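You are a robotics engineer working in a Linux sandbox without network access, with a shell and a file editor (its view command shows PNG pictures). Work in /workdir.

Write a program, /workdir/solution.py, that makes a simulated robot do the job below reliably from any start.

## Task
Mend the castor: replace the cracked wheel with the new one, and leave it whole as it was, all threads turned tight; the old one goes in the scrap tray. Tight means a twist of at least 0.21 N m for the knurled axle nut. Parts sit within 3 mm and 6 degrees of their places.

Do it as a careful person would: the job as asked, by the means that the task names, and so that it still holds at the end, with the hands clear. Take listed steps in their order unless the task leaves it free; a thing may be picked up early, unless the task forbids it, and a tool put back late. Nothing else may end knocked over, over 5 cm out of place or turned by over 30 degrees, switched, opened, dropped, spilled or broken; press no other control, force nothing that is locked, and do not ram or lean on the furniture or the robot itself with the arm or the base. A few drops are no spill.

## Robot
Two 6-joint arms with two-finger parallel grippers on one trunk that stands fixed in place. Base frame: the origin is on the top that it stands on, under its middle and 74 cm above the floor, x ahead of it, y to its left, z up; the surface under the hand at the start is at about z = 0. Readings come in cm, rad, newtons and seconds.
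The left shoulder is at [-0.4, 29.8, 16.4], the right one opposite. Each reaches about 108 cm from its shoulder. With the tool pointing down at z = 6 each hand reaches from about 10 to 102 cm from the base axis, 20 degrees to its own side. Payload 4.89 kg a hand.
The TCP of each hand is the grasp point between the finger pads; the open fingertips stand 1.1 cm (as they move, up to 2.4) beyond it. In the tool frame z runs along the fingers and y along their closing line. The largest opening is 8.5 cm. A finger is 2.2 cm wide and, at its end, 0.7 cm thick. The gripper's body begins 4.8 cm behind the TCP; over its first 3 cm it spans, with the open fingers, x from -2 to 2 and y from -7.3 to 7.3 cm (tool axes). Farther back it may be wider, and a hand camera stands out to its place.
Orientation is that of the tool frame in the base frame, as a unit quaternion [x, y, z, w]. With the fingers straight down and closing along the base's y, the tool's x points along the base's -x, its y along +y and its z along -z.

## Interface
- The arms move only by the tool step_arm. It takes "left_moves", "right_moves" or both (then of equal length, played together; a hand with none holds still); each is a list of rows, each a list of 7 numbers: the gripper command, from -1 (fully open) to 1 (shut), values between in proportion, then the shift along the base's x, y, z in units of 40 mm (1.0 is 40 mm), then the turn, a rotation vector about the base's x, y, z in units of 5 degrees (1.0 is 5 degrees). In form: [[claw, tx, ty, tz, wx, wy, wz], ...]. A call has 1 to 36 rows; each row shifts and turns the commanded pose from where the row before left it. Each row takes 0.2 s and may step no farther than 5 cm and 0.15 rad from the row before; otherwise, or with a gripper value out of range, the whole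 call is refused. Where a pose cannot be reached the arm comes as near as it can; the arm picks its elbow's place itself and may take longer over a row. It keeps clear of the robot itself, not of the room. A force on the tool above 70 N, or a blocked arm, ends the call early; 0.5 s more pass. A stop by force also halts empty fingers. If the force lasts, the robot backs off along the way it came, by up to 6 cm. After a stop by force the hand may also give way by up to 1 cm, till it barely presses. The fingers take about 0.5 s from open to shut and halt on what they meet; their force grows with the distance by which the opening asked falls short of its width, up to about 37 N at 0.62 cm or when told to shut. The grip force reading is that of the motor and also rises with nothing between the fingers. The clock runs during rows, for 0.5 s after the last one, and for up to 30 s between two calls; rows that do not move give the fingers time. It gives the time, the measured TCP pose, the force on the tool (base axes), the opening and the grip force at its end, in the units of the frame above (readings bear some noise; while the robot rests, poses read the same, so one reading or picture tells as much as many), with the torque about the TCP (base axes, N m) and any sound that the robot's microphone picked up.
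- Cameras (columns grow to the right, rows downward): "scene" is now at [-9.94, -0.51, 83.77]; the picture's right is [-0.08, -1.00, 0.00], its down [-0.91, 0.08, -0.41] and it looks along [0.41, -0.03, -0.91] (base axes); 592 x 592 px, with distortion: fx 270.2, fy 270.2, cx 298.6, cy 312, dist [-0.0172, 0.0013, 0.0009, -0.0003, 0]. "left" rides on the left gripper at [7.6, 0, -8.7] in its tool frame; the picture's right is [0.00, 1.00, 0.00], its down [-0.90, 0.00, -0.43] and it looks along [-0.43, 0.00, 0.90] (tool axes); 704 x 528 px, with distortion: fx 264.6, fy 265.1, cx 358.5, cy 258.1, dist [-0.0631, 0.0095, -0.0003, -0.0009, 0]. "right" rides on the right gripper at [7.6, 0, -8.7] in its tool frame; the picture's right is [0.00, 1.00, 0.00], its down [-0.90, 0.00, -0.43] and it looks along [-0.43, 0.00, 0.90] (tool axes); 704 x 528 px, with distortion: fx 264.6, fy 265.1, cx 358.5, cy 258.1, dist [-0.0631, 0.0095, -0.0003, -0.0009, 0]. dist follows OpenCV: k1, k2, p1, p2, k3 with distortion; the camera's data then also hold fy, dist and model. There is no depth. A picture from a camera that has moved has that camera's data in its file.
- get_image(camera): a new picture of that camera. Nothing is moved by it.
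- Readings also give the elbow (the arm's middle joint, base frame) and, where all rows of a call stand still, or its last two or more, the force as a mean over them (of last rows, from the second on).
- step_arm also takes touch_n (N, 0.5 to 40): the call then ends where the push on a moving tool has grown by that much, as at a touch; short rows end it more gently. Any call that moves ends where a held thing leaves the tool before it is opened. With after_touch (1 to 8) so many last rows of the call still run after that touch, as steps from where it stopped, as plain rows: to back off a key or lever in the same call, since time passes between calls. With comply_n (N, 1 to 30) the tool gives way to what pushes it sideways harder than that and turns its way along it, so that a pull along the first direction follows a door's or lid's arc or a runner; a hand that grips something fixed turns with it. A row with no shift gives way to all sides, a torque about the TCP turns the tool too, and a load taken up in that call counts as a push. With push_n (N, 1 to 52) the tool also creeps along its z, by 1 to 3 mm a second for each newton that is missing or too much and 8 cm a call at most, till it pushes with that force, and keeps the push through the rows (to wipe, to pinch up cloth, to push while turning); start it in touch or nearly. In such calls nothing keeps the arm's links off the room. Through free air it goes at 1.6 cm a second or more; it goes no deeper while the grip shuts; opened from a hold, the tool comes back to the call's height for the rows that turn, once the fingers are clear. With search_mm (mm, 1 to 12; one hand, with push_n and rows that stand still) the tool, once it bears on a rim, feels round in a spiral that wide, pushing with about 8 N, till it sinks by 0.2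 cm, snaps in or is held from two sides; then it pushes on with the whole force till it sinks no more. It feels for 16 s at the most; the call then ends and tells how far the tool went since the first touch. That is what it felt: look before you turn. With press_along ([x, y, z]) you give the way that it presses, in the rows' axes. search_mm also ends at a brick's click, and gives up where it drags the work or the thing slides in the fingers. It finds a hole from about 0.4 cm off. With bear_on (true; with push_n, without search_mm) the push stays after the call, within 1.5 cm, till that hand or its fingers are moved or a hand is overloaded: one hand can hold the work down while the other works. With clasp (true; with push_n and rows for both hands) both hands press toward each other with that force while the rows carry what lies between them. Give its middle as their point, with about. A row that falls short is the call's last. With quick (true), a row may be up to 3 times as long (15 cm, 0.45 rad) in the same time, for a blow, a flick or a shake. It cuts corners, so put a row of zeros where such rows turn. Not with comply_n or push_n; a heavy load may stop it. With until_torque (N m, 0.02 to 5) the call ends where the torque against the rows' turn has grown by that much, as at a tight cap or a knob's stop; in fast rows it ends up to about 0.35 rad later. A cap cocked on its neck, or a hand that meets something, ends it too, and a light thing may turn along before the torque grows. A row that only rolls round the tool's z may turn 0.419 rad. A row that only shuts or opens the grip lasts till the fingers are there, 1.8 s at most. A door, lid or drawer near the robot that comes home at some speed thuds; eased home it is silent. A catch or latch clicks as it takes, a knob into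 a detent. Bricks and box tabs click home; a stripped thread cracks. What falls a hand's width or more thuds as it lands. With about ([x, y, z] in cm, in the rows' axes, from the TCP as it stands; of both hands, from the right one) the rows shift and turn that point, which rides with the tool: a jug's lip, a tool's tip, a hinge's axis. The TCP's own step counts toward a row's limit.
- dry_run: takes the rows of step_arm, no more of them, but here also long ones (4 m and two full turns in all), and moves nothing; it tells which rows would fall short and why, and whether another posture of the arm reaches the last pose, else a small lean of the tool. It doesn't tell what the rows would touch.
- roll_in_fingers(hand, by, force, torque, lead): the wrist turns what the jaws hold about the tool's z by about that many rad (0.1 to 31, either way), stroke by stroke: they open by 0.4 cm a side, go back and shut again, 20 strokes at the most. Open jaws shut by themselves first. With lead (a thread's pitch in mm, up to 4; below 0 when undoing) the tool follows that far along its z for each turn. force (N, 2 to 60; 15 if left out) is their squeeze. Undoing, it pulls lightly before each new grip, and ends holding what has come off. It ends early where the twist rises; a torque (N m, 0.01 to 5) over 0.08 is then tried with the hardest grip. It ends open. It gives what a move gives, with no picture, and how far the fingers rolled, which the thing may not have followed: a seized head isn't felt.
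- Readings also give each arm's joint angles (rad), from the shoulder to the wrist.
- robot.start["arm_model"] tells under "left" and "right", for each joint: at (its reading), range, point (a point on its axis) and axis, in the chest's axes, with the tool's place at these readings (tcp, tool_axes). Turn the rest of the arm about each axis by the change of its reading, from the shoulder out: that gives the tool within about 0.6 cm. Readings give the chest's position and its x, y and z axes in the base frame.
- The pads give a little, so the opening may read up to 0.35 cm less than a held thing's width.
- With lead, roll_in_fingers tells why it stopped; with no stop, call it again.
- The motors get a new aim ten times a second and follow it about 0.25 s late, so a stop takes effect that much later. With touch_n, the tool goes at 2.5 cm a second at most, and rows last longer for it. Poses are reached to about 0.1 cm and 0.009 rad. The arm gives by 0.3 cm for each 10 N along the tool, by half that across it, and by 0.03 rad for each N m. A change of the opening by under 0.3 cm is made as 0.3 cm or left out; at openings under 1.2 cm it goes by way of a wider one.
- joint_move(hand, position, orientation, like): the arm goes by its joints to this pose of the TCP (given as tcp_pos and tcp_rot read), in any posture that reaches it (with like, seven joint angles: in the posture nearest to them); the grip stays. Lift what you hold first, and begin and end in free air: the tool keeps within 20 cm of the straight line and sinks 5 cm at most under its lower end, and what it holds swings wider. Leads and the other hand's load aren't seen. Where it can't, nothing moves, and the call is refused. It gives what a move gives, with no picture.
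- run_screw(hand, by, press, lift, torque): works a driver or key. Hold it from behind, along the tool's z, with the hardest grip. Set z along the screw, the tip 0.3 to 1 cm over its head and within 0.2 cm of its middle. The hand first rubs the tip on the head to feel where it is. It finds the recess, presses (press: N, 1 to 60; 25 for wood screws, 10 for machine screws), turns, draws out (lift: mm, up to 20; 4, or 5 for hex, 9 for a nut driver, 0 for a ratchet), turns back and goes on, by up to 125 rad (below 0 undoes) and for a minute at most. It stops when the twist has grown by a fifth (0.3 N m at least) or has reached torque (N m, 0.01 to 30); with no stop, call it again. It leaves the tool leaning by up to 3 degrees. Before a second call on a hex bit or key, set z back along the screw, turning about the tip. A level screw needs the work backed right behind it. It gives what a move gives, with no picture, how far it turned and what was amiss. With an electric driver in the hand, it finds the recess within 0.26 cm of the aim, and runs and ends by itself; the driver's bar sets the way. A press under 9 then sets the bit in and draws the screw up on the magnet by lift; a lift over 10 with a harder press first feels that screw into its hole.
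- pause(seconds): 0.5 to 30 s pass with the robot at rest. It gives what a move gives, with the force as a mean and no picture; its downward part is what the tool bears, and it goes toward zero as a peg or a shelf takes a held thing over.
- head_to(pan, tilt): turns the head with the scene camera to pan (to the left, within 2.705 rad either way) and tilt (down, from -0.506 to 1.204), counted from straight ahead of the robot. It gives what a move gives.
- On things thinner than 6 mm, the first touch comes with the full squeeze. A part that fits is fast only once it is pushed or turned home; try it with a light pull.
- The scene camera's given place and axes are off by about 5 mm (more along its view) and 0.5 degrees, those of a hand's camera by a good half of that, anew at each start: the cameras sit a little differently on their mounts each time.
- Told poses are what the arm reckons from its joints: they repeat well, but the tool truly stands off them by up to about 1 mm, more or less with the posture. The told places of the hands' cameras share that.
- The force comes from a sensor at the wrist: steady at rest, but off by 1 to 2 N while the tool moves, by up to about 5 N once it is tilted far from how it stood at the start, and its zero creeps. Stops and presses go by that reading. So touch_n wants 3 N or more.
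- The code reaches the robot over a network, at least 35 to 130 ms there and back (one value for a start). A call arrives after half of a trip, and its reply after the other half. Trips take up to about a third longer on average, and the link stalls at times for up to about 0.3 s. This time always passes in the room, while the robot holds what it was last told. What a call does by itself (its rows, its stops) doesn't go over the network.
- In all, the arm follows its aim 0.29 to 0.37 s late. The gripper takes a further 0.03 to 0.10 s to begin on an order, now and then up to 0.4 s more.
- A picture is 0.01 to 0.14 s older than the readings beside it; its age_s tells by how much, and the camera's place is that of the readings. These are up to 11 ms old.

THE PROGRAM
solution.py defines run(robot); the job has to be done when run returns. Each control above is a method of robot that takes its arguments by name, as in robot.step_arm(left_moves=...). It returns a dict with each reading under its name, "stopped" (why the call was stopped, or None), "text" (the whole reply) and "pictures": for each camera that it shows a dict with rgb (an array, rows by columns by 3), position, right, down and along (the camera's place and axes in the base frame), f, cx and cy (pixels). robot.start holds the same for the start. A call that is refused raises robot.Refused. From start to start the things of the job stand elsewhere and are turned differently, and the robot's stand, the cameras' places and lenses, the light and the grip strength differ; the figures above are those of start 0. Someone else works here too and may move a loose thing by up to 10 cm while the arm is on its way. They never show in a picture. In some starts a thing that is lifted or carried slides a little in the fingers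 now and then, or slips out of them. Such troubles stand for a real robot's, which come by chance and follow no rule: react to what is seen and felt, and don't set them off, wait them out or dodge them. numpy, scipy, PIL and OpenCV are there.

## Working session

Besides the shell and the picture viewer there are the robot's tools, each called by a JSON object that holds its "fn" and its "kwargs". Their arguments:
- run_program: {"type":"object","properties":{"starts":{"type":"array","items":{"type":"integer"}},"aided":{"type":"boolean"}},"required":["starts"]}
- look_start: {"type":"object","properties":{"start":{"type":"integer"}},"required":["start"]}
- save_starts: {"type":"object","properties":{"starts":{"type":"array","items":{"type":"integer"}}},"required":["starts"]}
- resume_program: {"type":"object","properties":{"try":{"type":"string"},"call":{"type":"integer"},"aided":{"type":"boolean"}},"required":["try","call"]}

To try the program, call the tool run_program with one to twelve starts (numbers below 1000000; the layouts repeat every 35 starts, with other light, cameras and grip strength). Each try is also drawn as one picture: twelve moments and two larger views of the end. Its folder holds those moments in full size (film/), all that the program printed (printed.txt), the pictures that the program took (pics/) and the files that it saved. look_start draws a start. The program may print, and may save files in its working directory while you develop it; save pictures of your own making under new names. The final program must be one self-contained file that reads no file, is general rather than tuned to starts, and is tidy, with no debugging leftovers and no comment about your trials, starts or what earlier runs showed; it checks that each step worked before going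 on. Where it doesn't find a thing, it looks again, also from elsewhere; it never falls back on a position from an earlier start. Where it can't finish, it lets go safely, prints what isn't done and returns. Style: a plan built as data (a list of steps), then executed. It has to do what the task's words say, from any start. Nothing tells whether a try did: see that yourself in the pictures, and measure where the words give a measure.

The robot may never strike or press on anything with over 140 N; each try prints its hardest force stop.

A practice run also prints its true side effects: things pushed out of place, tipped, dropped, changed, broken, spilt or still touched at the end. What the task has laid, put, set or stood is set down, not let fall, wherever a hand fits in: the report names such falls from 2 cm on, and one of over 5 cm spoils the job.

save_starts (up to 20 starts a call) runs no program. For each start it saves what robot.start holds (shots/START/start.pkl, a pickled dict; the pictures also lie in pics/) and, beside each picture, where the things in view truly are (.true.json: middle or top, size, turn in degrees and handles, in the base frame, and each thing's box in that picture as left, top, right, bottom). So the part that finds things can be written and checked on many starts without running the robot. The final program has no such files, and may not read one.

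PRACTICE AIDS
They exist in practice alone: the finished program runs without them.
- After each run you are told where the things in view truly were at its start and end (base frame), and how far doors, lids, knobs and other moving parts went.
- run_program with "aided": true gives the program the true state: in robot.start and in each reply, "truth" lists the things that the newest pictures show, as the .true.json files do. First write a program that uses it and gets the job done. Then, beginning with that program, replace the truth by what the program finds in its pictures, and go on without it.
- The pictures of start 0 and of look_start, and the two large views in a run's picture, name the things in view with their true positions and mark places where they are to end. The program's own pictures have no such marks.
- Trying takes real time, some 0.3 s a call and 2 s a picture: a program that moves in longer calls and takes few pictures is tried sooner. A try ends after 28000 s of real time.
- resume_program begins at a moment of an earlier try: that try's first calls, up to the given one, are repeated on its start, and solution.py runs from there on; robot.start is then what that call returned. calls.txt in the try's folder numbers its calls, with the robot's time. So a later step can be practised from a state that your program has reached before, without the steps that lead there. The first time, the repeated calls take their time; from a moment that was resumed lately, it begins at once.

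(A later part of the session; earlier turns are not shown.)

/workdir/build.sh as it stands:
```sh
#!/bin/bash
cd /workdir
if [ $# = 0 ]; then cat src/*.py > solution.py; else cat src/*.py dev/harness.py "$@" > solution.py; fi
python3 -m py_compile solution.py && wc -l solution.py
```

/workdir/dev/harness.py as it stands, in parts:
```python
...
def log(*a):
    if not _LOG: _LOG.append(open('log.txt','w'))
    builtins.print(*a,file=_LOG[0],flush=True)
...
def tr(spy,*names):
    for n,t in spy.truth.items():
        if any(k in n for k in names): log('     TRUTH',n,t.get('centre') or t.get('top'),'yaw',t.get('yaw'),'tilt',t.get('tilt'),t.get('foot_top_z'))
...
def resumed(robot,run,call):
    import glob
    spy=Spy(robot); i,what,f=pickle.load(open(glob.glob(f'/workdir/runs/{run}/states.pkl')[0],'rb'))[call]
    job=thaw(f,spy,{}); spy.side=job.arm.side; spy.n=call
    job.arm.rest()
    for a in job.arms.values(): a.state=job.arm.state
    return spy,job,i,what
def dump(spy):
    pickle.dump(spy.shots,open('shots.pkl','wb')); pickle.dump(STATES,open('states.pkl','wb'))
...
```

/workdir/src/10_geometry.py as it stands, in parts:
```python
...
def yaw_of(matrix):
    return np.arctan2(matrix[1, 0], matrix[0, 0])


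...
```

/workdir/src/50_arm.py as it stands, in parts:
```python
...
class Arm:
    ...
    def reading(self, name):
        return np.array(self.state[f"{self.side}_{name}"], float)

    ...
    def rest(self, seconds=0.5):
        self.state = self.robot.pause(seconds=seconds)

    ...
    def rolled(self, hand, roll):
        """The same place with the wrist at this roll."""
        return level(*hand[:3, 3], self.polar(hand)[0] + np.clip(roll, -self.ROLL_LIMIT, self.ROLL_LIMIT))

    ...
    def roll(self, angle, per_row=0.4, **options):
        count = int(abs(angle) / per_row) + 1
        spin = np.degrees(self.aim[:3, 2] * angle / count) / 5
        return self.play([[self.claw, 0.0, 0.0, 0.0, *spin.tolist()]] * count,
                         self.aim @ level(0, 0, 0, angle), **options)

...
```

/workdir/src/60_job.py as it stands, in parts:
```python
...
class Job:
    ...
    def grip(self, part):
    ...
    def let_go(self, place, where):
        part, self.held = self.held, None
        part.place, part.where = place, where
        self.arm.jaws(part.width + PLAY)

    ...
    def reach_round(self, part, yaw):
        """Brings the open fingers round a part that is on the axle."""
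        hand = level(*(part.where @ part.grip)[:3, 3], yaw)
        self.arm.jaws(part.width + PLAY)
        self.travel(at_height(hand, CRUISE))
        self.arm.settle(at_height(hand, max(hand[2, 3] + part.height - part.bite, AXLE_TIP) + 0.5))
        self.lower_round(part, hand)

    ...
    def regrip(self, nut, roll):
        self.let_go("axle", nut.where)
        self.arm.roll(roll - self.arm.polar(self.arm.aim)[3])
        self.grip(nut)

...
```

```bash
cd /workdir && cut -c1-170 runs/022_start26/log.txt | head -9; sed -n 596,612p runs/022_start26/calls.txt; sed -n 596,607p runs/021_start26/calls.txt; ls runs/022_start26 runs/022_start26/film runs/022_start26/pics; grep -l "until_torque\|roll_in_fingers" runs/*/solution.py | head -20
```

```text
  #608 t866 l2  [26.83, 14.18, 17.78] y1.602 t0.007 F [-0.8, 0.2, 1.9] Tz -0.02 o 4.28  
  #609 t868 l9  [26.83, 14.19, 17.76] y0.626 t0.008 F [-0.5, -0.1, 1.6] Tz -0.01 o 4.28  
  #610 t869 l1  [26.86, 14.19, 15.62] y0.628 t0.009 F [-0.5, 0.2, 2.4] Tz 0.0 o 4.28  
  #611 t870 l1  [26.88, 14.18, 15.29] y0.628 t0.008 F [-0.8, 0.1, 2.3] Tz 0.03 o 4.28  
  #612 t871 l1  [26.87, 14.17, 14.99] y0.628 t0.008 F [-0.7, 0.0, 2.2] Tz 0.02 o 4.28  
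  #613 t873 l7  [26.86, 14.17, 14.88] y-0.241 t0.004 F [-1.2, 0.0, 2.0] Tz 0.02 o 4.28  
  #614 t875 l6 {'touch_n': 4.0} [26.87, 14.12, 13.24] y-0.239 t0.004 F [-0.8, 0.1, 2.0] Tz 0.02 o 4.28  
  #615 t876 l2  [26.88, 14.13, 13.32] y-0.241 t0.004 F [-0.6, 1.1, 4.6] Tz -0.05 o 2.88  
  #616 t877 l1  [26.88, 14.13, 13.32] y-0.241 t0.004 F [-0.5, 1.1, 4.7] Tz -0.05 o 2.88  
596 850.5 s step_arm
597 851.4 s step_arm
598 855.7 s step_arm
599 856.9 s step_arm
600 858.0 s step_arm
601 859.2 s step_arm
602 860.1 s step_arm
603 861.4 s step_arm
604 862.4 s step_arm
605 863.5 s pause
606 863.6 s get_image
607 864.6 s pause
608 865.7 s step_arm
609 868.2 s step_arm
610 869.0 s step_arm
611 869.9 s step_arm
612 870.8 s step_arm
596 845.8 s step_arm
597 846.7 s step_arm
598 852.0 s step_arm
599 853.3 s step_arm
600 854.3 s step_arm
601 855.6 s step_arm
602 856.5 s step_arm
603 857.7 s step_arm
604 858.8 s step_arm
605 859.8 s pause
606 859.9 s get_image
607 861.5 s step_arm
runs/022_start26:
calls.txt
film
film.png
log.txt
pics
printed.txt
shots.pkl
solution.py
states.pkl

runs/022_start26/film:
00_650s.png
01_685s.png
02_685s.png
03_722s.png
04_760s.png
05_760s.png
06_802s.png
07_802s.png
08_846s.png
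09_891s.png
10_891s.png
11_898s.png

runs/022_start26/pics:
663_left.json
663_left.png
runs/006_start0/solution.py
runs/007_start0/solution.py
runs/013_start0/solution.py
runs/014_start0/solution.py
runs/015_start0/solution.py
runs/015_start16/solution.py
runs/015_start7/solution.py
runs/016_start0/solution.py
runs/016_start1/solution.py
runs/016_start16/solution.py
runs/016_start26/solution.py
runs/016_start3/solution.py
runs/016_start7/solution.py
runs/017_start3/solution.py
runs/018_start0/solution.py
runs/018_start26/solution.py
runs/018_start7/solution.py
runs/019_start26/solution.py
runs/020_start26/solution.py
runs/021_start26/solution.py
```

```bash
cd /workdir && ls runs/006_start0 runs/007_start0 runs/013_start0; tail -30 runs/006_start0/solution.py; cut -c1-330 runs/006_start0/printed.txt | tail -30; echo; tail -32 runs/007_start0/solution.py; cut -c1-330 runs/007_start0/printed.txt | tail -40
```

```text
runs/006_start0:
calls.txt
film
film.png
pics
printed.txt
shots.pkl
solution.py

runs/007_start0:
calls.txt
film
film.png
pics
printed.txt
shots.pkl
solution.py

runs/013_start0:
calls.txt
film
film.png
pics
printed.txt
shots.pkl
solution.py
    Rc = np.stack([right, dn, a], 1)
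    Rt = np.array([[0,1,0],[-0.9026,0,-0.4305],[-0.4305,0,0.9026]]).T
    R = Rot.from_matrix(Rc@Rt.T)
    return np.array(target) - a*dist - R.apply([7.6,0,-8.7]), R
def run(robot):
    try: run2(robot)
    finally: save()
def run2(robot):
    l = Arm(robot,'left'); l.go([40,20,55]); l.brief('left')
    a = Arm(robot, 'right'); a.last=l.last
    A=np.array([28.284,-15.556,0]); Z=np.array([0,0,1.])
    a.go([25,0,25],down(45))
    r=robot.dry_run(right_moves=[[-1,(8.1-25)/4,13.1/4,0,0,0,0],[-1,0,0,-20/4,0,0,0]]); print('DRY',r['text'][:400])
    a.go([25,0,4]); 
    for w in (8.5,6.5,5.5,4.5,3.5,2.0,0.0):
        a.go([25,0,3.0],down(45)); a.jaws(w); a.brief('w%.1f'%w)
        a.go([25,0,0.5],down(45),step=0.1,touch_n=4); a.brief('  touch')
        a.last=robot.pause(seconds=0.5); a.brief('  pause')
    a.go([25,0,18]); a.jaws(8.5)
    for y in (45,135,45,-45,-135,-45,45):
        a.go(A+17*Z,down(y)); a.brief('go'); a.go(A+17*Z,down(y)); a.brief('again'); a.shot('cal%d'%y)
    a.jaws(4.2)
    a.fine(A+13.2*Z,down(45)); a.brief('at nut'); a.shot('atnut')
    a.jaws(0); a.brief('grip'); a.shot('gripnut')
    a.jaws(4.2)
    for i in range(3):
        a.last=robot.roll_in_fingers(hand='right',by=-31,force=30,lead=-1.25,torque=1.0); a.brief('roll')
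        print(a.last['stopped'], [k for k in a.last.keys() if not k.startswith(('left','right'))])
        r=a.shot('roll%d'%i); print([t for t in r['truth'] if 'nut' in t['name']] if isinstance(r['truth'],list) else r['truth'])
        if a.last['right_opening']<3.1: break
  pause t 49.2 p [25.06, -0.02, 2.39] q [-0.38, 0.925, 0.001, 0.001] F [-0.2, 0.4, 0.8] T [-0.04, -0.04, 0.01] o 2.04 0.0 j 0.85 0.068 
w0.0 t 51.7 p [24.94, -0.01, 3.0] q [-0.384, 0.923, -0.003, -0.001] F [-0.2, 0.2, 0.1] T [-0.03, -0.02, 0.01] o 0.0 26.4 j 0.853 0.065 
STOP stopped in row 9 (right hand): the force on the tool changed by as much as was asked; the commanded pose now lies on the row's line, as far along as the tool got
  touch t 54.2 p [24.94, -0.01, 2.33] q [-0.384, 0.923, -0.003, -0.002] F [0.5, 0.4, 0.6] T [-0.06, 0.08, 0.01] o 0.0 26.8 j 0.853 0.065 ["stopped in row 9 (right hand): the force on the tool changed by as much as was asked; the commanded pose now lies on the row's line, as far along as the tool got"]
  pause t 55.4 p [24.94, -0.01, 2.33] q [-0.384, 0.923, -0.003, -0.001] F [0.3, 0.4, 0.4] T [-0.05, 0.05, 0.0] o 0.0 26.5 j 0.853 0.065 
go t 60.5 p [28.23, -15.56, 16.99] q [-0.385, 0.923, 0.003, 0.0] F [-0.4, 0.5, 0.5] T [-0.08, -0.04, 0.0] o 8.52 0.2 j 0.469 -0.321 
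again t 61.5 p [28.35, -15.55, 17.02] q [-0.38, 0.925, 0.001, -0.001] F [-0.3, 0.4, 0.5] T [-0.06, -0.04, 0.0] o 8.52 0.1 j 0.471 -0.311 
go t 64.8 p [28.22, -15.56, 16.97] q [0.924, -0.382, 0.001, -0.004] F [-0.5, 0.2, 0.1] T [-0.03, -0.05, 0.0] o 8.52 0.1 j 0.471 -1.887 
again t 65.8 p [28.3, -15.58, 16.99] q [0.924, -0.383, 0.003, 0.0] F [0.0, -0.1, 0.4] T [0.01, 0.0, 0.01] o 8.52 0.1 j 0.475 -1.881 
go t 69.1 p [28.25, -15.56, 17.01] q [-0.382, 0.924, 0.005, 0.002] F [0.1, 0.2, -0.1] T [-0.03, 0.02, 0.0] o 8.52 0.1 j 0.466 -0.318 
again t 70.1 p [28.34, -15.53, 17.04] q [-0.383, 0.924, -0.002, -0.001] F [0.3, 0.2, 0.7] T [-0.03, 0.05, -0.01] o 8.52 0.0 j 0.476 -0.309 
go t 73.5 p [28.32, -15.54, 17.01] q [0.381, 0.925, 0.002, 0.0] F [-0.4, -0.1, 0.1] T [0.01, -0.04, 0.0] o 8.52 0.1 j 0.469 1.251 
again t 74.5 p [28.33, -15.53, 17.07] q [0.385, 0.923, -0.003, 0.002] F [0.0, 0.5, 0.0] T [-0.07, 0.01, -0.01] o 8.52 0.0 j 0.476 1.267 
go t 77.8 p [28.28, -15.55, 16.92] q [0.924, 0.383, 0.0, 0.001] F [-0.4, 0.3, 0.1] T [-0.05, -0.04, -0.01] o 8.52 0.0 j 0.473 2.827 
again t 78.8 p [28.28, -15.55, 16.92] q [0.923, 0.385, 0.0, 0.001] F [0.0, 0.3, 0.2] T [-0.05, 0.02, -0.01] o 8.52 0.1 j 0.473 2.826 
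go t 82.2 p [28.29, -15.55, 17.09] q [0.383, 0.924, 0.003, -0.002] F [-0.1, 0.4, 0.0] T [-0.05, 0.0, 0.0] o 8.52 0.1 j 0.469 1.255 
again t 83.1 p [28.26, -15.56, 16.99] q [0.383, 0.924, -0.002, 0.0] F [-0.2, 0.1, 0.4] T [-0.02, -0.02, 0.0] o 8.52 0.0 j 0.475 1.262 
go t 86.5 p [28.24, -15.56, 17.01] q [-0.383, 0.924, -0.002, 0.001] F [0.6, -0.1, -0.1] T [0.02, 0.09, -0.01] o 8.52 0.1 j 0.476 -0.311 
again t 87.4 p [28.24, -15.56, 17.01] q [-0.382, 0.924, -0.002, 0.001] F [0.4, -0.5, -0.3] T [0.08, 0.06, 0.0] o 8.52 0.0 j 0.476 -0.309 
at nut t 91.2 p [28.29, -15.52, 13.2] q [-0.382, 0.924, -0.001, -0.001] F [-0.1, 0.2, 0.6] T [-0.03, -0.01, 0.0] o 4.2 0.1 j 0.476 -0.309 
grip t 93.3 p [28.27, -15.49, 13.21] q [-0.383, 0.924, 0.0, -0.003] F [-4.1, 0.7, 0.6] T [-0.02, -0.06, 0.03] o 3.0 36.7 j 0.475 -0.311 
roll t 162.8 p [28.18, -15.57, 13.67] q [0.999, -0.047, -0.003, -0.006] F [0.0, 0.5, 0.4] T [-0.08, 0.01, 0.01] o 4.52 0.0 j 0.463 -2.585 ['fingers rolled: -14.835', 'strokes: 6']
None ['stopped', 'text', 't', 'chest position', 'chest axes', 'head pan, tilt', 'fingers rolled', 'strokes', 'truth', 'pictures']
[{'name': 'knurled axle nut', 'centre': [28.3, -15.6, 11.7], 'size': [3.0, 2.9, 1.6], 'yaw': 84.0, 'tilt': 0, 'foot_top_z': [10.9, 12.5]}]
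roll t 228.4 p [28.2, -15.57, 13.9] q [0.999, -0.044, -0.004, -0.003] F [-0.7, 0.1, 1.5] T [0.0, -0.08, 0.01] o 4.49 0.0 j 0.466 -2.588 ['fingers rolled: -12.566', 'strokes: 5']
None ['stopped', 'text', 't', 'chest position', 'chest axes', 'head pan, tilt', 'fingers rolled', 'strokes', 'truth', 'pictures']
[{'name': 'knurled axle nut', 'centre': [28.3, -15.6, 11.9], 'size': [3.0, 2.9, 1.6], 'yaw': 84.0, 'tilt': 0, 'foot_top_z': [11.1, 12.7]}]
roll t 294.5 p [28.2, -15.56, 14.16] q [0.999, -0.044, -0.005, -0.004] F [-0.1, 0.0, 0.3] T [0.02, -0.01, 0.0] o 4.49 0.1 j 0.464 -2.59 ['fingers rolled: -12.566', 'strokes: 5']
None ['stopped', 'text', 't', 'chest position', 'chest axes', 'head pan, tilt', 'fingers rolled', 'strokes', 'truth', 'pictures']
[{'name': 'knurled axle nut', 'centre': [28.3, -15.6, 12.2], 'size': [3.0, 2.9, 1.6], 'yaw': 84.0, 'tilt': 0, 'foot_top_z': [11.4, 13.0]}]

    for i in range(3):
        a.last=robot.roll_in_fingers(hand='right',by=-31,force=30,lead=-1.25); a.brief('roll')
        r=a.shot('roll%d'%i); tr(r,'nut')
        if a.last['right_opening']<3.1: break
    a.claw=1
    def views(tag,c,z,ys=(45,135,-45,-135)):
        for y in ys:
            a.go([c[0],c[1],z],down(y)); r=a.shot(tag+str(y))
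        return r
    def lay(tag,xy,w,zc):
        a.go(a.p*[1,1,0]+16.5*Z,step=1); a.brief('lifted'); tr(a.shot(tag+'_inhand'),tag)
        a.go([*xy,16.5]); a.go([*xy,zc+0.7],down(45)); a.go([*xy,0],step=0.1,touch_n=4); a.brief('down'); tr(a.shot(tag+'_down'),tag)
        a.jaws(w+1.2); a.go(a.p+5*Z); a.jaws(8.5); tr(a.shot(tag+'_laid'),tag); a.go(a.p*[1,1,0]+16.5*Z)
    def take(tag,s,w,ztip,yaw=45):
        a.go(A+s*S+16.5*Z,down(yaw)); a.shot(tag+'_before'); a.jaws(w+1.2)
        a.go(A+s*S+(ztip+ext(w))*Z,down(yaw),step=1,touch_n=5); a.brief('at '+tag); a.shot(tag+'_around')
        a.jaws(0); a.brief('grip'); a.shot(tag+'_grip')
    lay('nut',(33,-30),3.0,2.4)
    take('washer',0,2.6,10.18); lay('washer',(25,-30),2.6,2.4)
    take('plate',4.2,3.6,9.45); lay('plate',(40,-38),3.6,2.4)
    take('guard',0,4.7,8.45); lay('guard',(18,-12),4.7,2.4)
    take('outer',0,3.6,8.35); lay('outer',(20,2),3.6,4.4)
    views('brakeon',A,16.5); 
    take('brake',-3.8,4.2,5.4); lay('brake',(40,-24),4.2,2.9)
    views('crackon',A,16.5)
    take('cracked',0,3.6,4.95); lay('cracked',(9.1,13.1),3.6,4.8)
    views('bare',A,16.5)
    a.go(A+25*Z,down(45))
    for az,el in ((225,45),(315,40),(315,12)):
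        p,R=cam_pose(A+2*S+7*Z,21,az,el); a.go(p,R); a.shot('bareside')
    a.go(A+35*Z,down(45)); a.shot('over')
    a.go([38,-28,30],down(45)); tr(a.shot('over'),'')
    T thread guard [28.3, -15.6, 14.8] -45.0 0 [14.2, 15.3]
STOP stopped in row 11 (right hand): the force on the tool changed by as much as was asked; the commanded pose now lies on the row's line, as far along as the tool got
down t 589.8 p [17.96, -12.01, 2.23] q [-0.383, 0.924, 0.001, -0.001] F [-0.8, -0.4, 0.8] T [0.06, 0.0, -0.03] o 4.76 35.1 j 0.763 -0.024 ['stops so far: 1, the hardest at 70 N', "stopped in row 11 (right hand): the force on the tool changed by as much as was asked; the commanded pose now lies on the row's line, as far along as 
    T thread guard [18.0, -12.1, 0.6] -52.0 0 [0.1, 1.2]
    T thread guard [18.0, -12.1, 0.5] -53.0 0 [0.0, 1.1]
at outer t 602.4 p [28.25, -15.48, 10.62] q [-0.38, 0.925, 0.002, 0.0] F [0.3, 0.7, 0.7] T [-0.09, 0.05, 0.01] o 4.84 0.1 j 0.471 -0.309 ['stops so far: 1, the hardest at 70 N']
grip t 604.1 p [28.24, -15.47, 10.63] q [-0.38, 0.925, 0.002, 0.001] F [0.5, 1.0, 0.4] T [-0.14, 0.08, 0.0] o 3.76 36.8 j 0.471 -0.309 ['stops so far: 1, the hardest at 70 N']
lifted t 606.3 p [28.21, -15.5, 16.52] q [-0.38, 0.925, 0.002, 0.0] F [-0.3, -0.1, -0.6] T [0.02, -0.05, 0.01] o 3.76 37.1 j 0.471 -0.309 ['stops so far: 1, the hardest at 70 N']
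    T outer wheel [28.2, -15.5, 13.5] -39.0 0 [12.1, 14.9]
STOP stopped in row 10 (right hand): the force on the tool changed by as much as was asked; the commanded pose now lies on the row's line, as far along as the tool got
down t 612.2 p [20.11, 2.01, 4.41] q [-0.384, 0.923, -0.001, -0.002] F [0.1, 0.8, 0.6] T [-0.06, -0.01, 0.0] o 3.76 36.7 j 0.965 0.176 ['stops so far: 1, the hardest at 70 N', "stopped in row 10 (right hand): the force on the tool changed by as much as was asked; the commanded pose now lies on the row's line, as far along as the
    T outer wheel [20.1, 2.0, 1.4] -39.0 0 [0.0, 2.8]
    T outer wheel [20.1, 2.0, 1.4] -39.0 0 [0.0, 2.8]
at brake t 638.4 p [25.56, -18.24, 7.63] q [-0.382, 0.924, 0.002, 0.004] F [0.1, 0.7, 0.4] T [-0.09, 0.02, 0.0] o 5.4 0.0 j 0.429 -0.356 ['stops so far: 1, the hardest at 70 N']
grip t 640.2 p [25.56, -18.24, 7.63] q [-0.382, 0.924, 0.002, 0.004] F [0.0, 0.9, 1.0] T [-0.14, 0.01, 0.0] o 4.2 36.6 j 0.428 -0.356 ['stops so far: 1, the hardest at 70 N']
lifted t 642.9 p [25.54, -18.26, 16.56] q [-0.382, 0.924, 0.002, 0.004] F [0.4, 0.1, -0.2] T [-0.02, 0.06, 0.0] o 4.2 36.7 j 0.428 -0.356 ['stops so far: 1, the hardest at 70 N']
    T brake block [29.1, -14.7, 14.9] -44.0 1 [13.8, 16.0]
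STOP stopped in row 12 (right hand): the force on the tool changed by as much as was asked; the commanded pose now lies on the row's line, as far along as the tool got
down t 649.2 p [39.97, -23.95, 2.71] q [-0.382, 0.924, -0.001, 0.0] F [-0.3, 0.4, 1.3] T [-0.04, -0.04, 0.01] o 4.2 36.1 j 0.134 -0.649 ['stops so far: 1, the hardest at 70 N', "stopped in row 12 (right hand): the force on the tool changed by as much as was asked; the commanded pose now lies on the row's line, as far along as th
    T brake block [43.5, -20.5, 1.0] -44.0 1 [0.0, 2.1]
    T brake block [43.5, -20.5, 1.0] -45.0 0 [0.0, 2.0]
at cracked t 675.6 p [28.24, -15.59, 7.3] q [-0.381, 0.925, -0.001, -0.001] F [0.2, 0.4, 0.5] T [-0.04, 0.03, 0.0] o 4.8 0.0 j 0.473 -0.309 ['stops so far: 1, the hardest at 70 N']
grip t 677.4 p [28.22, -15.58, 7.31] q [-0.381, 0.925, -0.001, -0.002] F [-0.1, 0.0, 0.8] T [0.0, 0.01, 0.01] o 3.8 36.5 j 0.473 -0.309 ['stops so far: 1, the hardest at 70 N']
lifted t 680.3 p [28.22, -15.57, 16.49] q [-0.381, 0.925, 0.0, -0.001] F [0.2, 0.1, -1.3] T [0.0, 0.03, 0.0] o 3.8 36.7 j 0.473 -0.309 ['stops so far: 1, the hardest at 70 N']
    T cracked wheel [28.3, -15.6, 13.4] -45.0 0 [12.0, 14.8]
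STOP stopped in row 10 (right hand): the force on the tool changed by as much as was asked; the commanded pose now lies on the row's line, as far along as the tool got
down t 687.0 p [9.17, 13.13, 4.85] q [-0.381, 0.925, 0.003, 0.002] F [0.6, 0.1, 0.9] T [0.0, 0.05, 0.01] o 3.8 36.9 j 1.269 0.485 ['stops so far: 1, the hardest at 70 N', "stopped in row 10 (right hand): the force on the tool changed by as much as was asked; the commanded pose now lies on the row's line, as far along as the tool
    T cracked wheel [9.2, 13.2, 1.8] -45.0 0 [0.4, 3.3]
    T cracked wheel [9.2, 13.2, 1.8] -45.0 0 [0.4, 3.2]
    T new wheel [55.9, -29.0, 1.4] -50.0 0 [0.0, 2.8]
    T brake block [43.5, -20.5, 1.0] -45.0 0 [0.0, 2.0]
    T outer wheel [20.1, 2.0, 1.4] -39.0 0 [0.0, 2.8]
    T thread guard [18.0, -12.1, 0.5] -53.0 0 [0.0, 1.1]
    T fork plate [39.9, -38.3, 0.8] -45.0 0 [0.0, 1.6]
    T thick washer [37.1, -41.0, 1.0] -44.0 0 [0.7, 1.2]
    T knurled axle nut [37.1, -41.0, 2.0] -11.0 0 [1.2, 2.8]
    T cracked wheel [9.2, 13.2, 1.8] -45.0 0 [0.4, 3.2]
    T scrap tray None -45.0 None None
    T leaflet [50.8, 2.6, 13.3] -48.0 0 [0.0, 26.5]
    T scrap tray [8.1, 13.1, 2.0] -45.0 0 [0.0, 4.0]
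```

```bash
cd /workdir && cat > dev/r.py <<'EOF'
def run(robot):
    spy,job,i,what=resumed(robot,'018_start26',22)
    nut=job.parts['nut']; arm=job.arm
    def T(tag):
        spy.get_image(camera='left'); log('-----',tag); tr(spy,'nut')
    try:
        job.reach_round(nut, yaw_of(arm.rolled(job.castor, 0)))
        T('before grip'); job.grip(nut); T('gripped')
        log('UNDO with until 0.2, slow'); arm.roll(0.6,per_row=0.03,until_torque=0.2); T('after')
        log('UNDO on'); arm.roll(0.6,per_row=0.03,until_torque=0.2); T('after')
        job.regrip(nut,1.5); T('regripped')
        log('TIGHTEN in steps')
        for k in range(70):
            arm.roll(-0.03)
            if k%8==7: T('k%d'%k)
            if arm.reading('torque')[2]>0.34: break
        T('tight')
        for k in range(3): arm.rest(1.0); log('   rest',arm.reading('torque'))
        job.let_go('axle',nut.where); T('released'); arm.rest(3); T('later')
        job.grip(nut); T('gripped')
        log('UNDO with until 0.2, slow'); arm.roll(0.6,per_row=0.03,until_torque=0.2); T('after')
        log('UNDO on'); arm.roll(0.6,per_row=0.03,until_torque=0.2); T('after')
        job.regrip(nut,0); job.let_go('axle',nut.where)
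        r=spy.roll_in_fingers(hand='left',by=6,force=20,torque=0.3,lead=1.25); log(r['text']); T('rolled')
        arm.state=r; arm.aim=arm.hand; job.grip(nut); T('gripped')
        log('UNDO with until 0.2, slow'); arm.roll(0.6,per_row=0.03,until_torque=0.2); T('after')
        log('UNDO on'); arm.roll(0.6,per_row=0.03,until_torque=0.2); T('after')
    except Exception: log(traceback.format_exc())
    dump(spy)
EOF
./build.sh dev/r.py
```

```text
1629 solution.py
```

{"fn": "resume_program", "kwargs": {"try": "018_start26", "call": 22, "aided": true}}

```text
start 26: the program ran to its end; ended at 153 s after 103 calls; force stops 0; side effects: castor nut is still touched; picture: runs/024_start26/film.png
truly, at the start (base frame, cm): new wheel middle [10.8, -8.2, 1.4], turned -118.0 degrees; brake block middle [27.7, 13.3, 6.0], turned -135.0 degrees; outer wheel middle [26.9, 14.1, 7.7], turned -135.0 degrees; thread guard middle [26.9, 14.1, 8.8], turned -135.0 degrees; fork plate middle [29.6, 11.4, 10.2], turned -135.0 degrees; thick washer middle [26.9, 14.1, 10.4], turned -135.0 degrees; knurled axle nut middle [26.9, 14.1, 11.4], turned -135.0 degrees; cracked wheel middle [26.9, 14.1, 4.3], turned -135.0 degrees; scrap tray top [55.5, 34.3, 0.4], turned -135.0 degrees; leaflet middle [52.1, -1.1, 13.3], turned -130.0 degrees; scrap tray middle [55.5, 34.3, 2.0], turned -135.0 degrees
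truly, at the end (base frame, cm): new wheel middle [10.8, -8.2, 1.4], turned -118.0 degrees; brake block middle [27.7, 13.3, 6.0], turned -135.0 degrees; outer wheel middle [26.9, 14.1, 7.7], turned -135.0 degrees; thread guard middle [26.9, 14.1, 8.8], turned -135.0 degrees; fork plate middle [29.6, 11.4, 10.2], turned -135.0 degrees; thick washer middle [26.9, 14.1, 10.4], turned -136.0 degrees; knurled axle nut middle [26.9, 14.1, 11.4], turned -151.0 degrees; cracked wheel middle [26.9, 14.1, 4.3], turned -135.0 degrees; leaflet middle [52.1, -1.1, 13.3], turned -130.0 degrees; scrap tray middle [55.5, 34.3, 2.0], turned -135.0 degrees
```

```bash
cd /workdir && grep -v "image left" runs/024_start26/log.txt | cut -c1-250 | sed 's/knurled axle //' | tail -n +8
```

```text
----- before grip
     TRUTH nut [26.9, 14.1, 11.4] yaw -135.0 tilt 0 [10.6, 12.2]
  #32 t48 l2  [26.87, 14.14, 13.3] y-0.528 t0.006 F [-1.0, -0.4, 1.0] Tz 0.1 o 2.88  
----- gripped
     TRUTH nut [26.9, 14.1, 11.4] yaw -135.0 tilt 0 [10.6, 12.2]
UNDO with until 0.2, slow
  #34 t54 l21 {'until_torque': 0.2} [26.87, 14.14, 13.31] y0.064 t0.006 F [-0.8, 0.0, 1.2] Tz -0.01 o 2.88  
----- after
     TRUTH nut [26.9, 14.1, 11.4] yaw -103.0 tilt 0 [10.6, 12.2]
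UNDO on
  #36 t59 l21 {'until_torque': 0.2} [26.87, 14.15, 13.32] y0.666 t0.004 F [-1.5, 1.2, 4.3] Tz 0.0 o 2.88  
----- after
     TRUTH nut [26.9, 14.1, 11.4] yaw -69.0 tilt 0 [10.6, 12.2]
  #38 t60 l2  [26.87, 14.15, 13.22] y0.666 t0.004 F [0.1, 0.5, 0.5] Tz 0.02 o 4.28  
  #39 t61 l1  [26.88, 14.14, 13.31] y0.968 t0.006 F [-0.4, 0.3, 0.6] Tz 0.02 o 4.28  
  #40 t62 l2  [26.87, 14.15, 13.3] y0.969 t0.004 F [-1.0, 0.7, 0.8] Tz 0.02 o 3.01  
----- regripped
     TRUTH nut [26.9, 14.1, 11.4] yaw -69.0 tilt 0 [10.6, 12.2]
TIGHTEN in steps
  #42 t63 l1  [26.87, 14.15, 13.3] y0.943 t0.004 F [-0.3, 0.0, 0.5] Tz 0.05 o 3.01  
  #43 t64 l1  [26.87, 14.15, 13.3] y0.905 t0.004 F [-0.2, 0.3, 1.0] Tz 0.06 o 3.01  
  #44 t65 l1  [26.87, 14.15, 13.3] y0.875 t0.004 F [-0.2, 0.5, 0.9] Tz 0.06 o 3.01  
  #45 t66 l1  [26.87, 14.15, 13.3] y0.849 t0.004 F [-0.6, 0.1, 0.5] Tz 0.03 o 3.01  
  #46 t67 l1  [26.87, 14.15, 13.3] y0.821 t0.004 F [-0.6, 0.0, 0.7] Tz 0.05 o 3.01  
  #47 t68 l1  [26.87, 14.15, 13.3] y0.789 t0.004 F [-0.6, 0.2, 0.6] Tz 0.06 o 3.01  
  #48 t68 l1  [26.87, 14.15, 13.3] y0.760 t0.006 F [-0.4, 0.6, 0.8] Tz 0.07 o 3.01  
  #49 t69 l1  [26.87, 14.15, 13.3] y0.728 t0.004 F [-0.4, 0.3, 0.2] Tz 0.05 o 3.01  
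----- k7
     TRUTH nut [26.9, 14.1, 11.4] yaw -83.0 tilt 0 [10.6, 12.2]
  #51 t70 l1  [26.87, 14.15, 13.3] y0.702 t0.004 F [-0.7, 0.2, 0.4] Tz 0.05 o 3.01  
  #52 t71 l1  [26.87, 14.15, 13.3] y0.666 t0.004 F [-0.5, 0.1, 0.3] Tz 0.06 o 3.01  
  #53 t72 l1  [26.87, 14.15, 13.3] y0.643 t0.004 F [-0.5, 0.3, 0.6] Tz 0.05 o 3.01  
  #54 t73 l1  [26.87, 14.15, 13.3] y0.607 t0.006 F [-0.3, 0.0, 0.3] Tz 0.04 o 3.01  
  #55 t74 l1  [26.87, 14.15, 13.3] y0.580 t0.004 F [-0.3, 0.3, -0.1] Tz 0.04 o 3.01  
  #56 t74 l1  [26.87, 14.15, 13.3] y0.549 t0.006 F [-0.2, 0.4, 0.7] Tz 0.04 o 3.01  
  #57 t75 l1  [26.87, 14.15, 13.3] y0.520 t0.006 F [-0.1, 0.0, 0.1] Tz 0.03 o 3.01  
  #58 t76 l1  [26.87, 14.15, 13.3] y0.489 t0.006 F [-0.3, 0.1, 0.7] Tz 0.04 o 3.01  
----- k15
     TRUTH nut [26.9, 14.1, 11.4] yaw -96.0 tilt 0 [10.6, 12.2]
  #60 t77 l1  [26.87, 14.15, 13.29] y0.460 t0.006 F [-0.3, 0.3, 0.8] Tz 0.06 o 3.01  
  #61 t78 l1  [26.87, 14.14, 13.29] y0.429 t0.004 F [-0.3, 0.3, 0.7] Tz 0.04 o 3.01  
  #62 t79 l1  [26.87, 14.14, 13.29] y0.401 t0.004 F [-0.6, 0.2, 0.8] Tz 0.06 o 3.01  
  #63 t80 l1  [26.87, 14.14, 13.29] y0.370 t0.004 F [-0.6, 0.0, 0.6] Tz 0.04 o 3.01  
  #64 t80 l1  [26.87, 14.14, 13.29] y0.342 t0.006 F [-0.2, -0.1, 0.9] Tz 0.03 o 3.01  
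  #65 t81 l1  [26.87, 14.14, 13.29] y0.311 t0.004 F [-0.3, -0.2, 0.4] Tz 0.03 o 3.01  
  #66 t82 l1  [26.87, 14.14, 13.29] y0.279 t0.006 F [-0.3, -0.1, 0.6] Tz 0.05 o 3.01  
  #67 t83 l1  [26.87, 14.14, 13.29] y0.251 t0.006 F [-0.3, 0.1, 0.4] Tz 0.05 o 3.01  
----- k23
     TRUTH nut [26.9, 14.1, 11.4] yaw -110.0 tilt 0 [10.6, 12.2]
  #69 t84 l1  [26.87, 14.14, 13.29] y0.222 t0.006 F [-0.4, 0.1, 0.3] Tz 0.05 o 3.01  
  #70 t85 l1  [26.87, 14.14, 13.29] y0.186 t0.006 F [-0.2, -0.6, 0.6] Tz 0.06 o 3.01  
  #71 t86 l1  [26.87, 14.14, 13.29] y0.162 t0.004 F [-0.2, 0.1, 0.7] Tz 0.06 o 3.01  
  #72 t87 l1  [26.87, 14.14, 13.29] y0.130 t0.006 F [-0.1, 0.0, 0.3] Tz 0.08 o 3.01  
  #73 t88 l1  [26.87, 14.14, 13.29] y0.098 t0.006 F [-0.1, 0.0, 0.8] Tz 0.1 o 3.01  
  #74 t88 l1  [26.87, 14.14, 13.29] y0.072 t0.006 F [-0.5, 0.2, 0.3] Tz 0.11 o 3.01  
  #75 t89 l1  [26.87, 14.14, 13.29] y0.042 t0.006 F [-0.8, 0.4, 0.4] Tz 0.07 o 3.01  
  #76 t90 l1  [26.87, 14.14, 13.29] y0.008 t0.006 F [-0.4, 0.1, 0.5] Tz 0.09 o 3.01  
----- k31
     TRUTH nut [26.9, 14.1, 11.4] yaw -124.0 tilt 0 [10.6, 12.2]
  #78 t91 l1  [26.87, 14.14, 13.29] y-0.016 t0.006 F [-0.5, 0.1, 0.8] Tz 0.12 o 3.01  
  #79 t92 l1  [26.87, 14.14, 13.28] y-0.052 t0.006 F [-0.4, 0.2, 0.8] Tz 0.13 o 3.01  
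  #80 t93 l1  [26.87, 14.14, 13.28] y-0.076 t0.006 F [-0.5, -0.2, 0.6] Tz 0.15 o 3.01  
  #81 t94 l1  [26.87, 14.14, 13.28] y-0.110 t0.006 F [-0.3, -0.3, 0.5] Tz 0.14 o 3.01  
  #82 t94 l1  [26.87, 14.14, 13.28] y-0.142 t0.006 F [-0.3, 0.2, 0.5] Tz 0.19 o 3.01  
  #83 t95 l1  [26.87, 14.14, 13.28] y-0.166 t0.006 F [-0.7, -0.3, 0.2] Tz 0.19 o 3.01  
  #84 t96 l1  [26.87, 14.14, 13.28] y-0.198 t0.006 F [-0.8, 0.6, 1.3] Tz 0.25 o 3.01  
  #85 t97 l1  [26.87, 14.14, 13.28] y-0.226 t0.004 F [-0.4, -0.1, 0.5] Tz 0.22 o 3.01  
----- k39
     TRUTH nut [26.9, 14.1, 11.4] yaw -137.0 tilt 0 [10.6, 12.2]
  #87 t98 l1  [26.89, 14.14, 13.28] y-0.257 t0.004 F [-0.3, -0.6, 0.6] Tz 0.24 o 3.01  
  #88 t99 l1  [26.89, 14.14, 13.28] y-0.289 t0.003 F [-0.7, -0.3, 0.8] Tz 0.21 o 3.01  
  #89 t100 l1  [26.89, 14.14, 13.28] y-0.319 t0.003 F [-0.6, -0.1, 0.3] Tz 0.17 o 2.95  
  #90 t100 l1  [26.9, 14.13, 13.28] y-0.352 t0.003 F [-0.8, 0.1, 0.7] Tz 0.13 o 2.95  
  #91 t101 l1  [26.89, 14.13, 13.28] y-0.382 t0.004 F [-0.6, -0.2, 0.4] Tz 0.1 o 2.95  
  #92 t102 l1  [26.89, 14.13, 13.28] y-0.413 t0.004 F [-0.4, 0.3, 0.5] Tz 0.06 o 2.92  
  #93 t103 l1  [26.89, 14.13, 13.28] y-0.443 t0.004 F [-0.3, 0.0, 0.7] Tz -0.03 o 2.92  
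  #94 t104 l1  [26.89, 14.13, 13.28] y-0.470 t0.004 F [-0.8, 0.4, 0.9] Tz 0.0 o 2.88  
----- k47
     TRUTH nut [26.9, 14.1, 11.4] yaw -137.0 tilt 0 [10.6, 12.2]
  #96 t105 l1  [26.89, 14.13, 13.28] y-0.495 t0.004 F [-0.6, 0.4, 0.7] Tz 0.2 o 2.88  
  #97 t106 l1  [26.89, 14.13, 13.28] y-0.524 t0.004 F [-0.7, -0.1, 0.7] Tz 0.29 o 2.84  
  #98 t107 l1  [26.89, 14.12, 13.28] y-0.549 t0.004 F [-0.7, 0.2, 0.8] Tz 0.3 o 2.84  
  #99 t108 l1  [26.9, 14.12, 13.28] y-0.582 t0.004 F [-0.6, -0.4, 1.1] Tz 0.39 o 2.84  
----- tight
     TRUTH nut [26.9, 14.1, 11.4] yaw -141.0 tilt 0 [10.6, 12.2]
   rest [-0.09 -0.01  0.29]
   rest [ 0.22 -0.28 -0.01]
   rest [ 0.05 -0.19 -0.07]
  #104 t114 l2  [26.89, 14.12, 13.27] y-0.592 t0.004 F [-0.7, -0.2, 1.0] Tz 0.01 o 4.28  
----- released
     TRUTH nut [26.9, 14.1, 11.4] yaw -141.0 tilt 0 [10.6, 12.2]
----- later
     TRUTH nut [26.9, 14.1, 11.4] yaw -141.0 tilt 0 [10.6, 12.2]
  #108 t119 l2  [26.89, 14.12, 13.28] y-0.592 t0.004 F [-0.7, -0.4, 0.7] Tz 0.06 o 2.84  
----- gripped
     TRUTH nut [26.9, 14.1, 11.4] yaw -141.0 tilt 0 [10.6, 12.2]
UNDO with until 0.2, slow
  #110 t124 l21 {'until_torque': 0.2} [26.9, 14.14, 13.28] y0.004 t0.004 F [-0.8, 0.0, 0.6] Tz -0.02 o 2.84  
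----- after
     TRUTH nut [26.9, 14.1, 11.4] yaw -108.0 tilt 0 [10.6, 12.2]
UNDO on
  #112 t129 l21 {'until_torque': 0.2} [26.89, 14.16, 13.3] y0.606 t0.004 F [-1.1, 0.3, 0.4] Tz -0.01 o 2.84  
----- after
     TRUTH nut [26.9, 14.1, 11.4] yaw -73.0 tilt 0 [10.6, 12.2]
  #114 t131 l2  [26.89, 14.16, 13.29] y0.606 t0.004 F [-0.6, 0.0, 0.1] Tz 0.02 o 4.28  
  #115 t132 l3  [26.89, 14.16, 13.29] y-0.538 t0.004 F [-0.4, -0.2, 0.5] Tz 0.0 o 4.28  
  #116 t133 l2  [26.88, 14.14, 13.31] y-0.534 t0.004 F [-1.5, -0.7, 1.5] Tz 0.01 o 2.92  
  #117 t134 l2  [26.88, 14.13, 13.3] y-0.534 t0.004 F [-0.7, 0.3, 0.6] Tz 0.02 o 4.25  
  #118 t149 l0 {'hand': 'left', 'by': 6, 'force': 20, 'torque': 0.3, 'lead': 1.25} [26.85, 14.11, 13.28] y-2.001 t0.002 F [-0.7, -0.5, 0.7] Tz 0.0 o 4.28 the twist at the wrist rose to the torqu ['fingers rolled: 1.414', 'strokes: 3']
t: 148.6
left_tcp_pos: [26.85, 14.11, 13.28]
left_tcp_rot: [0.842, 0.54, -0.001, 0.0]
left_ft_force: [-0.7, -0.5, 0.7]
left_mean force: [-0.57, -0.35, 0.67]
left_torque: [0.07, -0.11, 0.0]
left_opening: 4.28
left_grip_force: 0.0
left_joint angles: [0.532, -0.279, 0.0, 2.379, 2.098, 1.569, -1.47]
left_elbow: [-4.51, 47.32, 57.32]
right_tcp_pos: [26.42, -1.94, 91.96]
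right_tcp_rot: [-0.276, 0.651, 0.276, 0.65]
right_ft_force: [-1.7, 0.9, -0.2]
right_mean force: [-1.72, 0.78, -0.24]
right_torque: [-0.01, -0.08, -0.3]
right_opening: 8.51
right_grip_force: 0.1
right_joint angles: [0.791, -0.281, 0.0, 1.168, 2.456, 1.559, 0.002]
right_elbow: [-2.8, -49.91, 57.2]
chest position: [0.0, 0.01, 16.4]
chest axes: [[1.0, 0.0, 0.0], [0.0, 1.0, 0.0], [0.0, 0.0, 1.0]]
head pan, tilt: [0.134, 1.122]
fingers rolled: 1.414
strokes: 3
stopped: the twist at the wrist rose to the torque asked for
----- rolled
     TRUTH nut [26.9, 14.1, 11.4] yaw -151.0 tilt 0 [10.6, 12.2]
  #120 t150 l2  [26.85, 14.11, 13.28] y-2.001 t0.002 F [1.8, -2.0, 0.6] Tz 0.04 o 2.84  
----- gripped
     TRUTH nut [26.9, 14.1, 11.4] yaw -151.0 tilt 0 [10.6, 12.2]
UNDO with until 0.2, slow
  #122 t152 l21 {'until_torque': 0.2} [26.85, 14.11, 13.28] y-1.991 t0.003 F [-0.4, -0.1, 0.7] Tz 0.29 o 2.84 the torque grew by the amount asked; the 
----- after
     TRUTH nut [26.9, 14.1, 11.4] yaw -151.0 tilt 0 [10.6, 12.2]
UNDO on
  #124 t153 l21 {'until_torque': 0.2} [26.85, 14.1, 13.28] y-1.984 t0.002 F [-1.0, -0.5, 0.7] Tz 0.22 o 2.88 the torque grew by the amount asked; the 
----- after
     TRUTH nut [26.9, 14.1, 11.4] yaw -151.0 tilt 0 [10.6, 12.2]
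```

```bash
cd /workdir && cat > dev/r.py <<'EOF'
def run(robot):
    spy,job,i,what=resumed(robot,'018_start26',22)
    nut=job.parts['nut']; arm=job.arm
    def T(tag):
        spy.get_image(camera='left'); log('-----',tag); tr(spy,'nut')
    try:
        job.reach_round(nut, yaw_of(arm.rolled(job.castor, 1.5)))
        job.grip(nut); T('gripped'); log(arm.reading('grip_force'))
        for k in range(30):
            arm.roll(-0.05)
            if k%3==2: T('k%d'%k)
        log('FAST'); arm.roll(-2.0,per_row=0.1); T('after')
        job.regrip(nut,1.5); T('regripped')
        log('FASTER'); arm.roll(-3.0,per_row=0.4); T('after')
        job.let_go('axle',nut.where)
        for tq in (0.3,0.45,0.6,1.0):
            r=spy.roll_in_fingers(hand='left',by=4,force=20,torque=tq,lead=1.25); log(r['text'].split('head pan')[1]); T('rolled %.2f'%tq)
    except Exception: log(traceback.format_exc())
    dump(spy)
EOF
./build.sh dev/r.py
```

```text
1619 solution.py
```

{"fn": "resume_program", "kwargs": {"try": "018_start26", "call": 22, "aided": true}}

```text
start 26: the program ran to its end; ended at 169 s after 67 calls; force stops 0; side effects: none; picture: runs/025_start26/film.png
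truly, at the start (base frame, cm): new wheel middle [10.8, -8.2, 1.4], turned -118.0 degrees; brake block middle [27.7, 13.3, 6.0], turned -135.0 degrees; outer wheel middle [26.9, 14.1, 7.7], turned -135.0 degrees; thread guard middle [26.9, 14.1, 8.8], turned -135.0 degrees; fork plate middle [29.6, 11.4, 10.2], turned -135.0 degrees; thick washer middle [26.9, 14.1, 10.4], turned -135.0 degrees; knurled axle nut middle [26.9, 14.1, 11.4], turned -135.0 degrees; cracked wheel middle [26.9, 14.1, 4.3], turned -135.0 degrees; scrap tray top [55.5, 34.3, 0.4], turned -135.0 degrees; leaflet middle [52.1, -1.1, 13.3], turned -130.0 degrees; scrap tray middle [55.5, 34.3, 2.0], turned -135.0 degrees
truly, at the end (base frame, cm): new wheel middle [10.8, -8.2, 1.4], turned -118.0 degrees; brake block middle [27.7, 13.3, 6.0], turned -135.0 degrees; outer wheel middle [26.9, 14.1, 7.7], turned -135.0 degrees; thread guard middle [26.9, 14.1, 8.8], turned -135.0 degrees; fork plate middle [29.6, 11.4, 10.2], turned -135.0 degrees; thick washer middle [26.9, 14.1, 10.4], turned -135.0 degrees; knurled axle nut middle [26.9, 14.1, 11.4], turned -153.0 degrees; cracked wheel middle [26.9, 14.1, 4.3], turned -135.0 degrees; scrap tray top [55.5, 34.3, 0.4], turned -135.0 degrees; leaflet middle [52.1, -1.1, 13.3], turned -130.0 degrees; scrap tray middle [55.5, 34.3, 2.0], turned -135.0 degrees
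```

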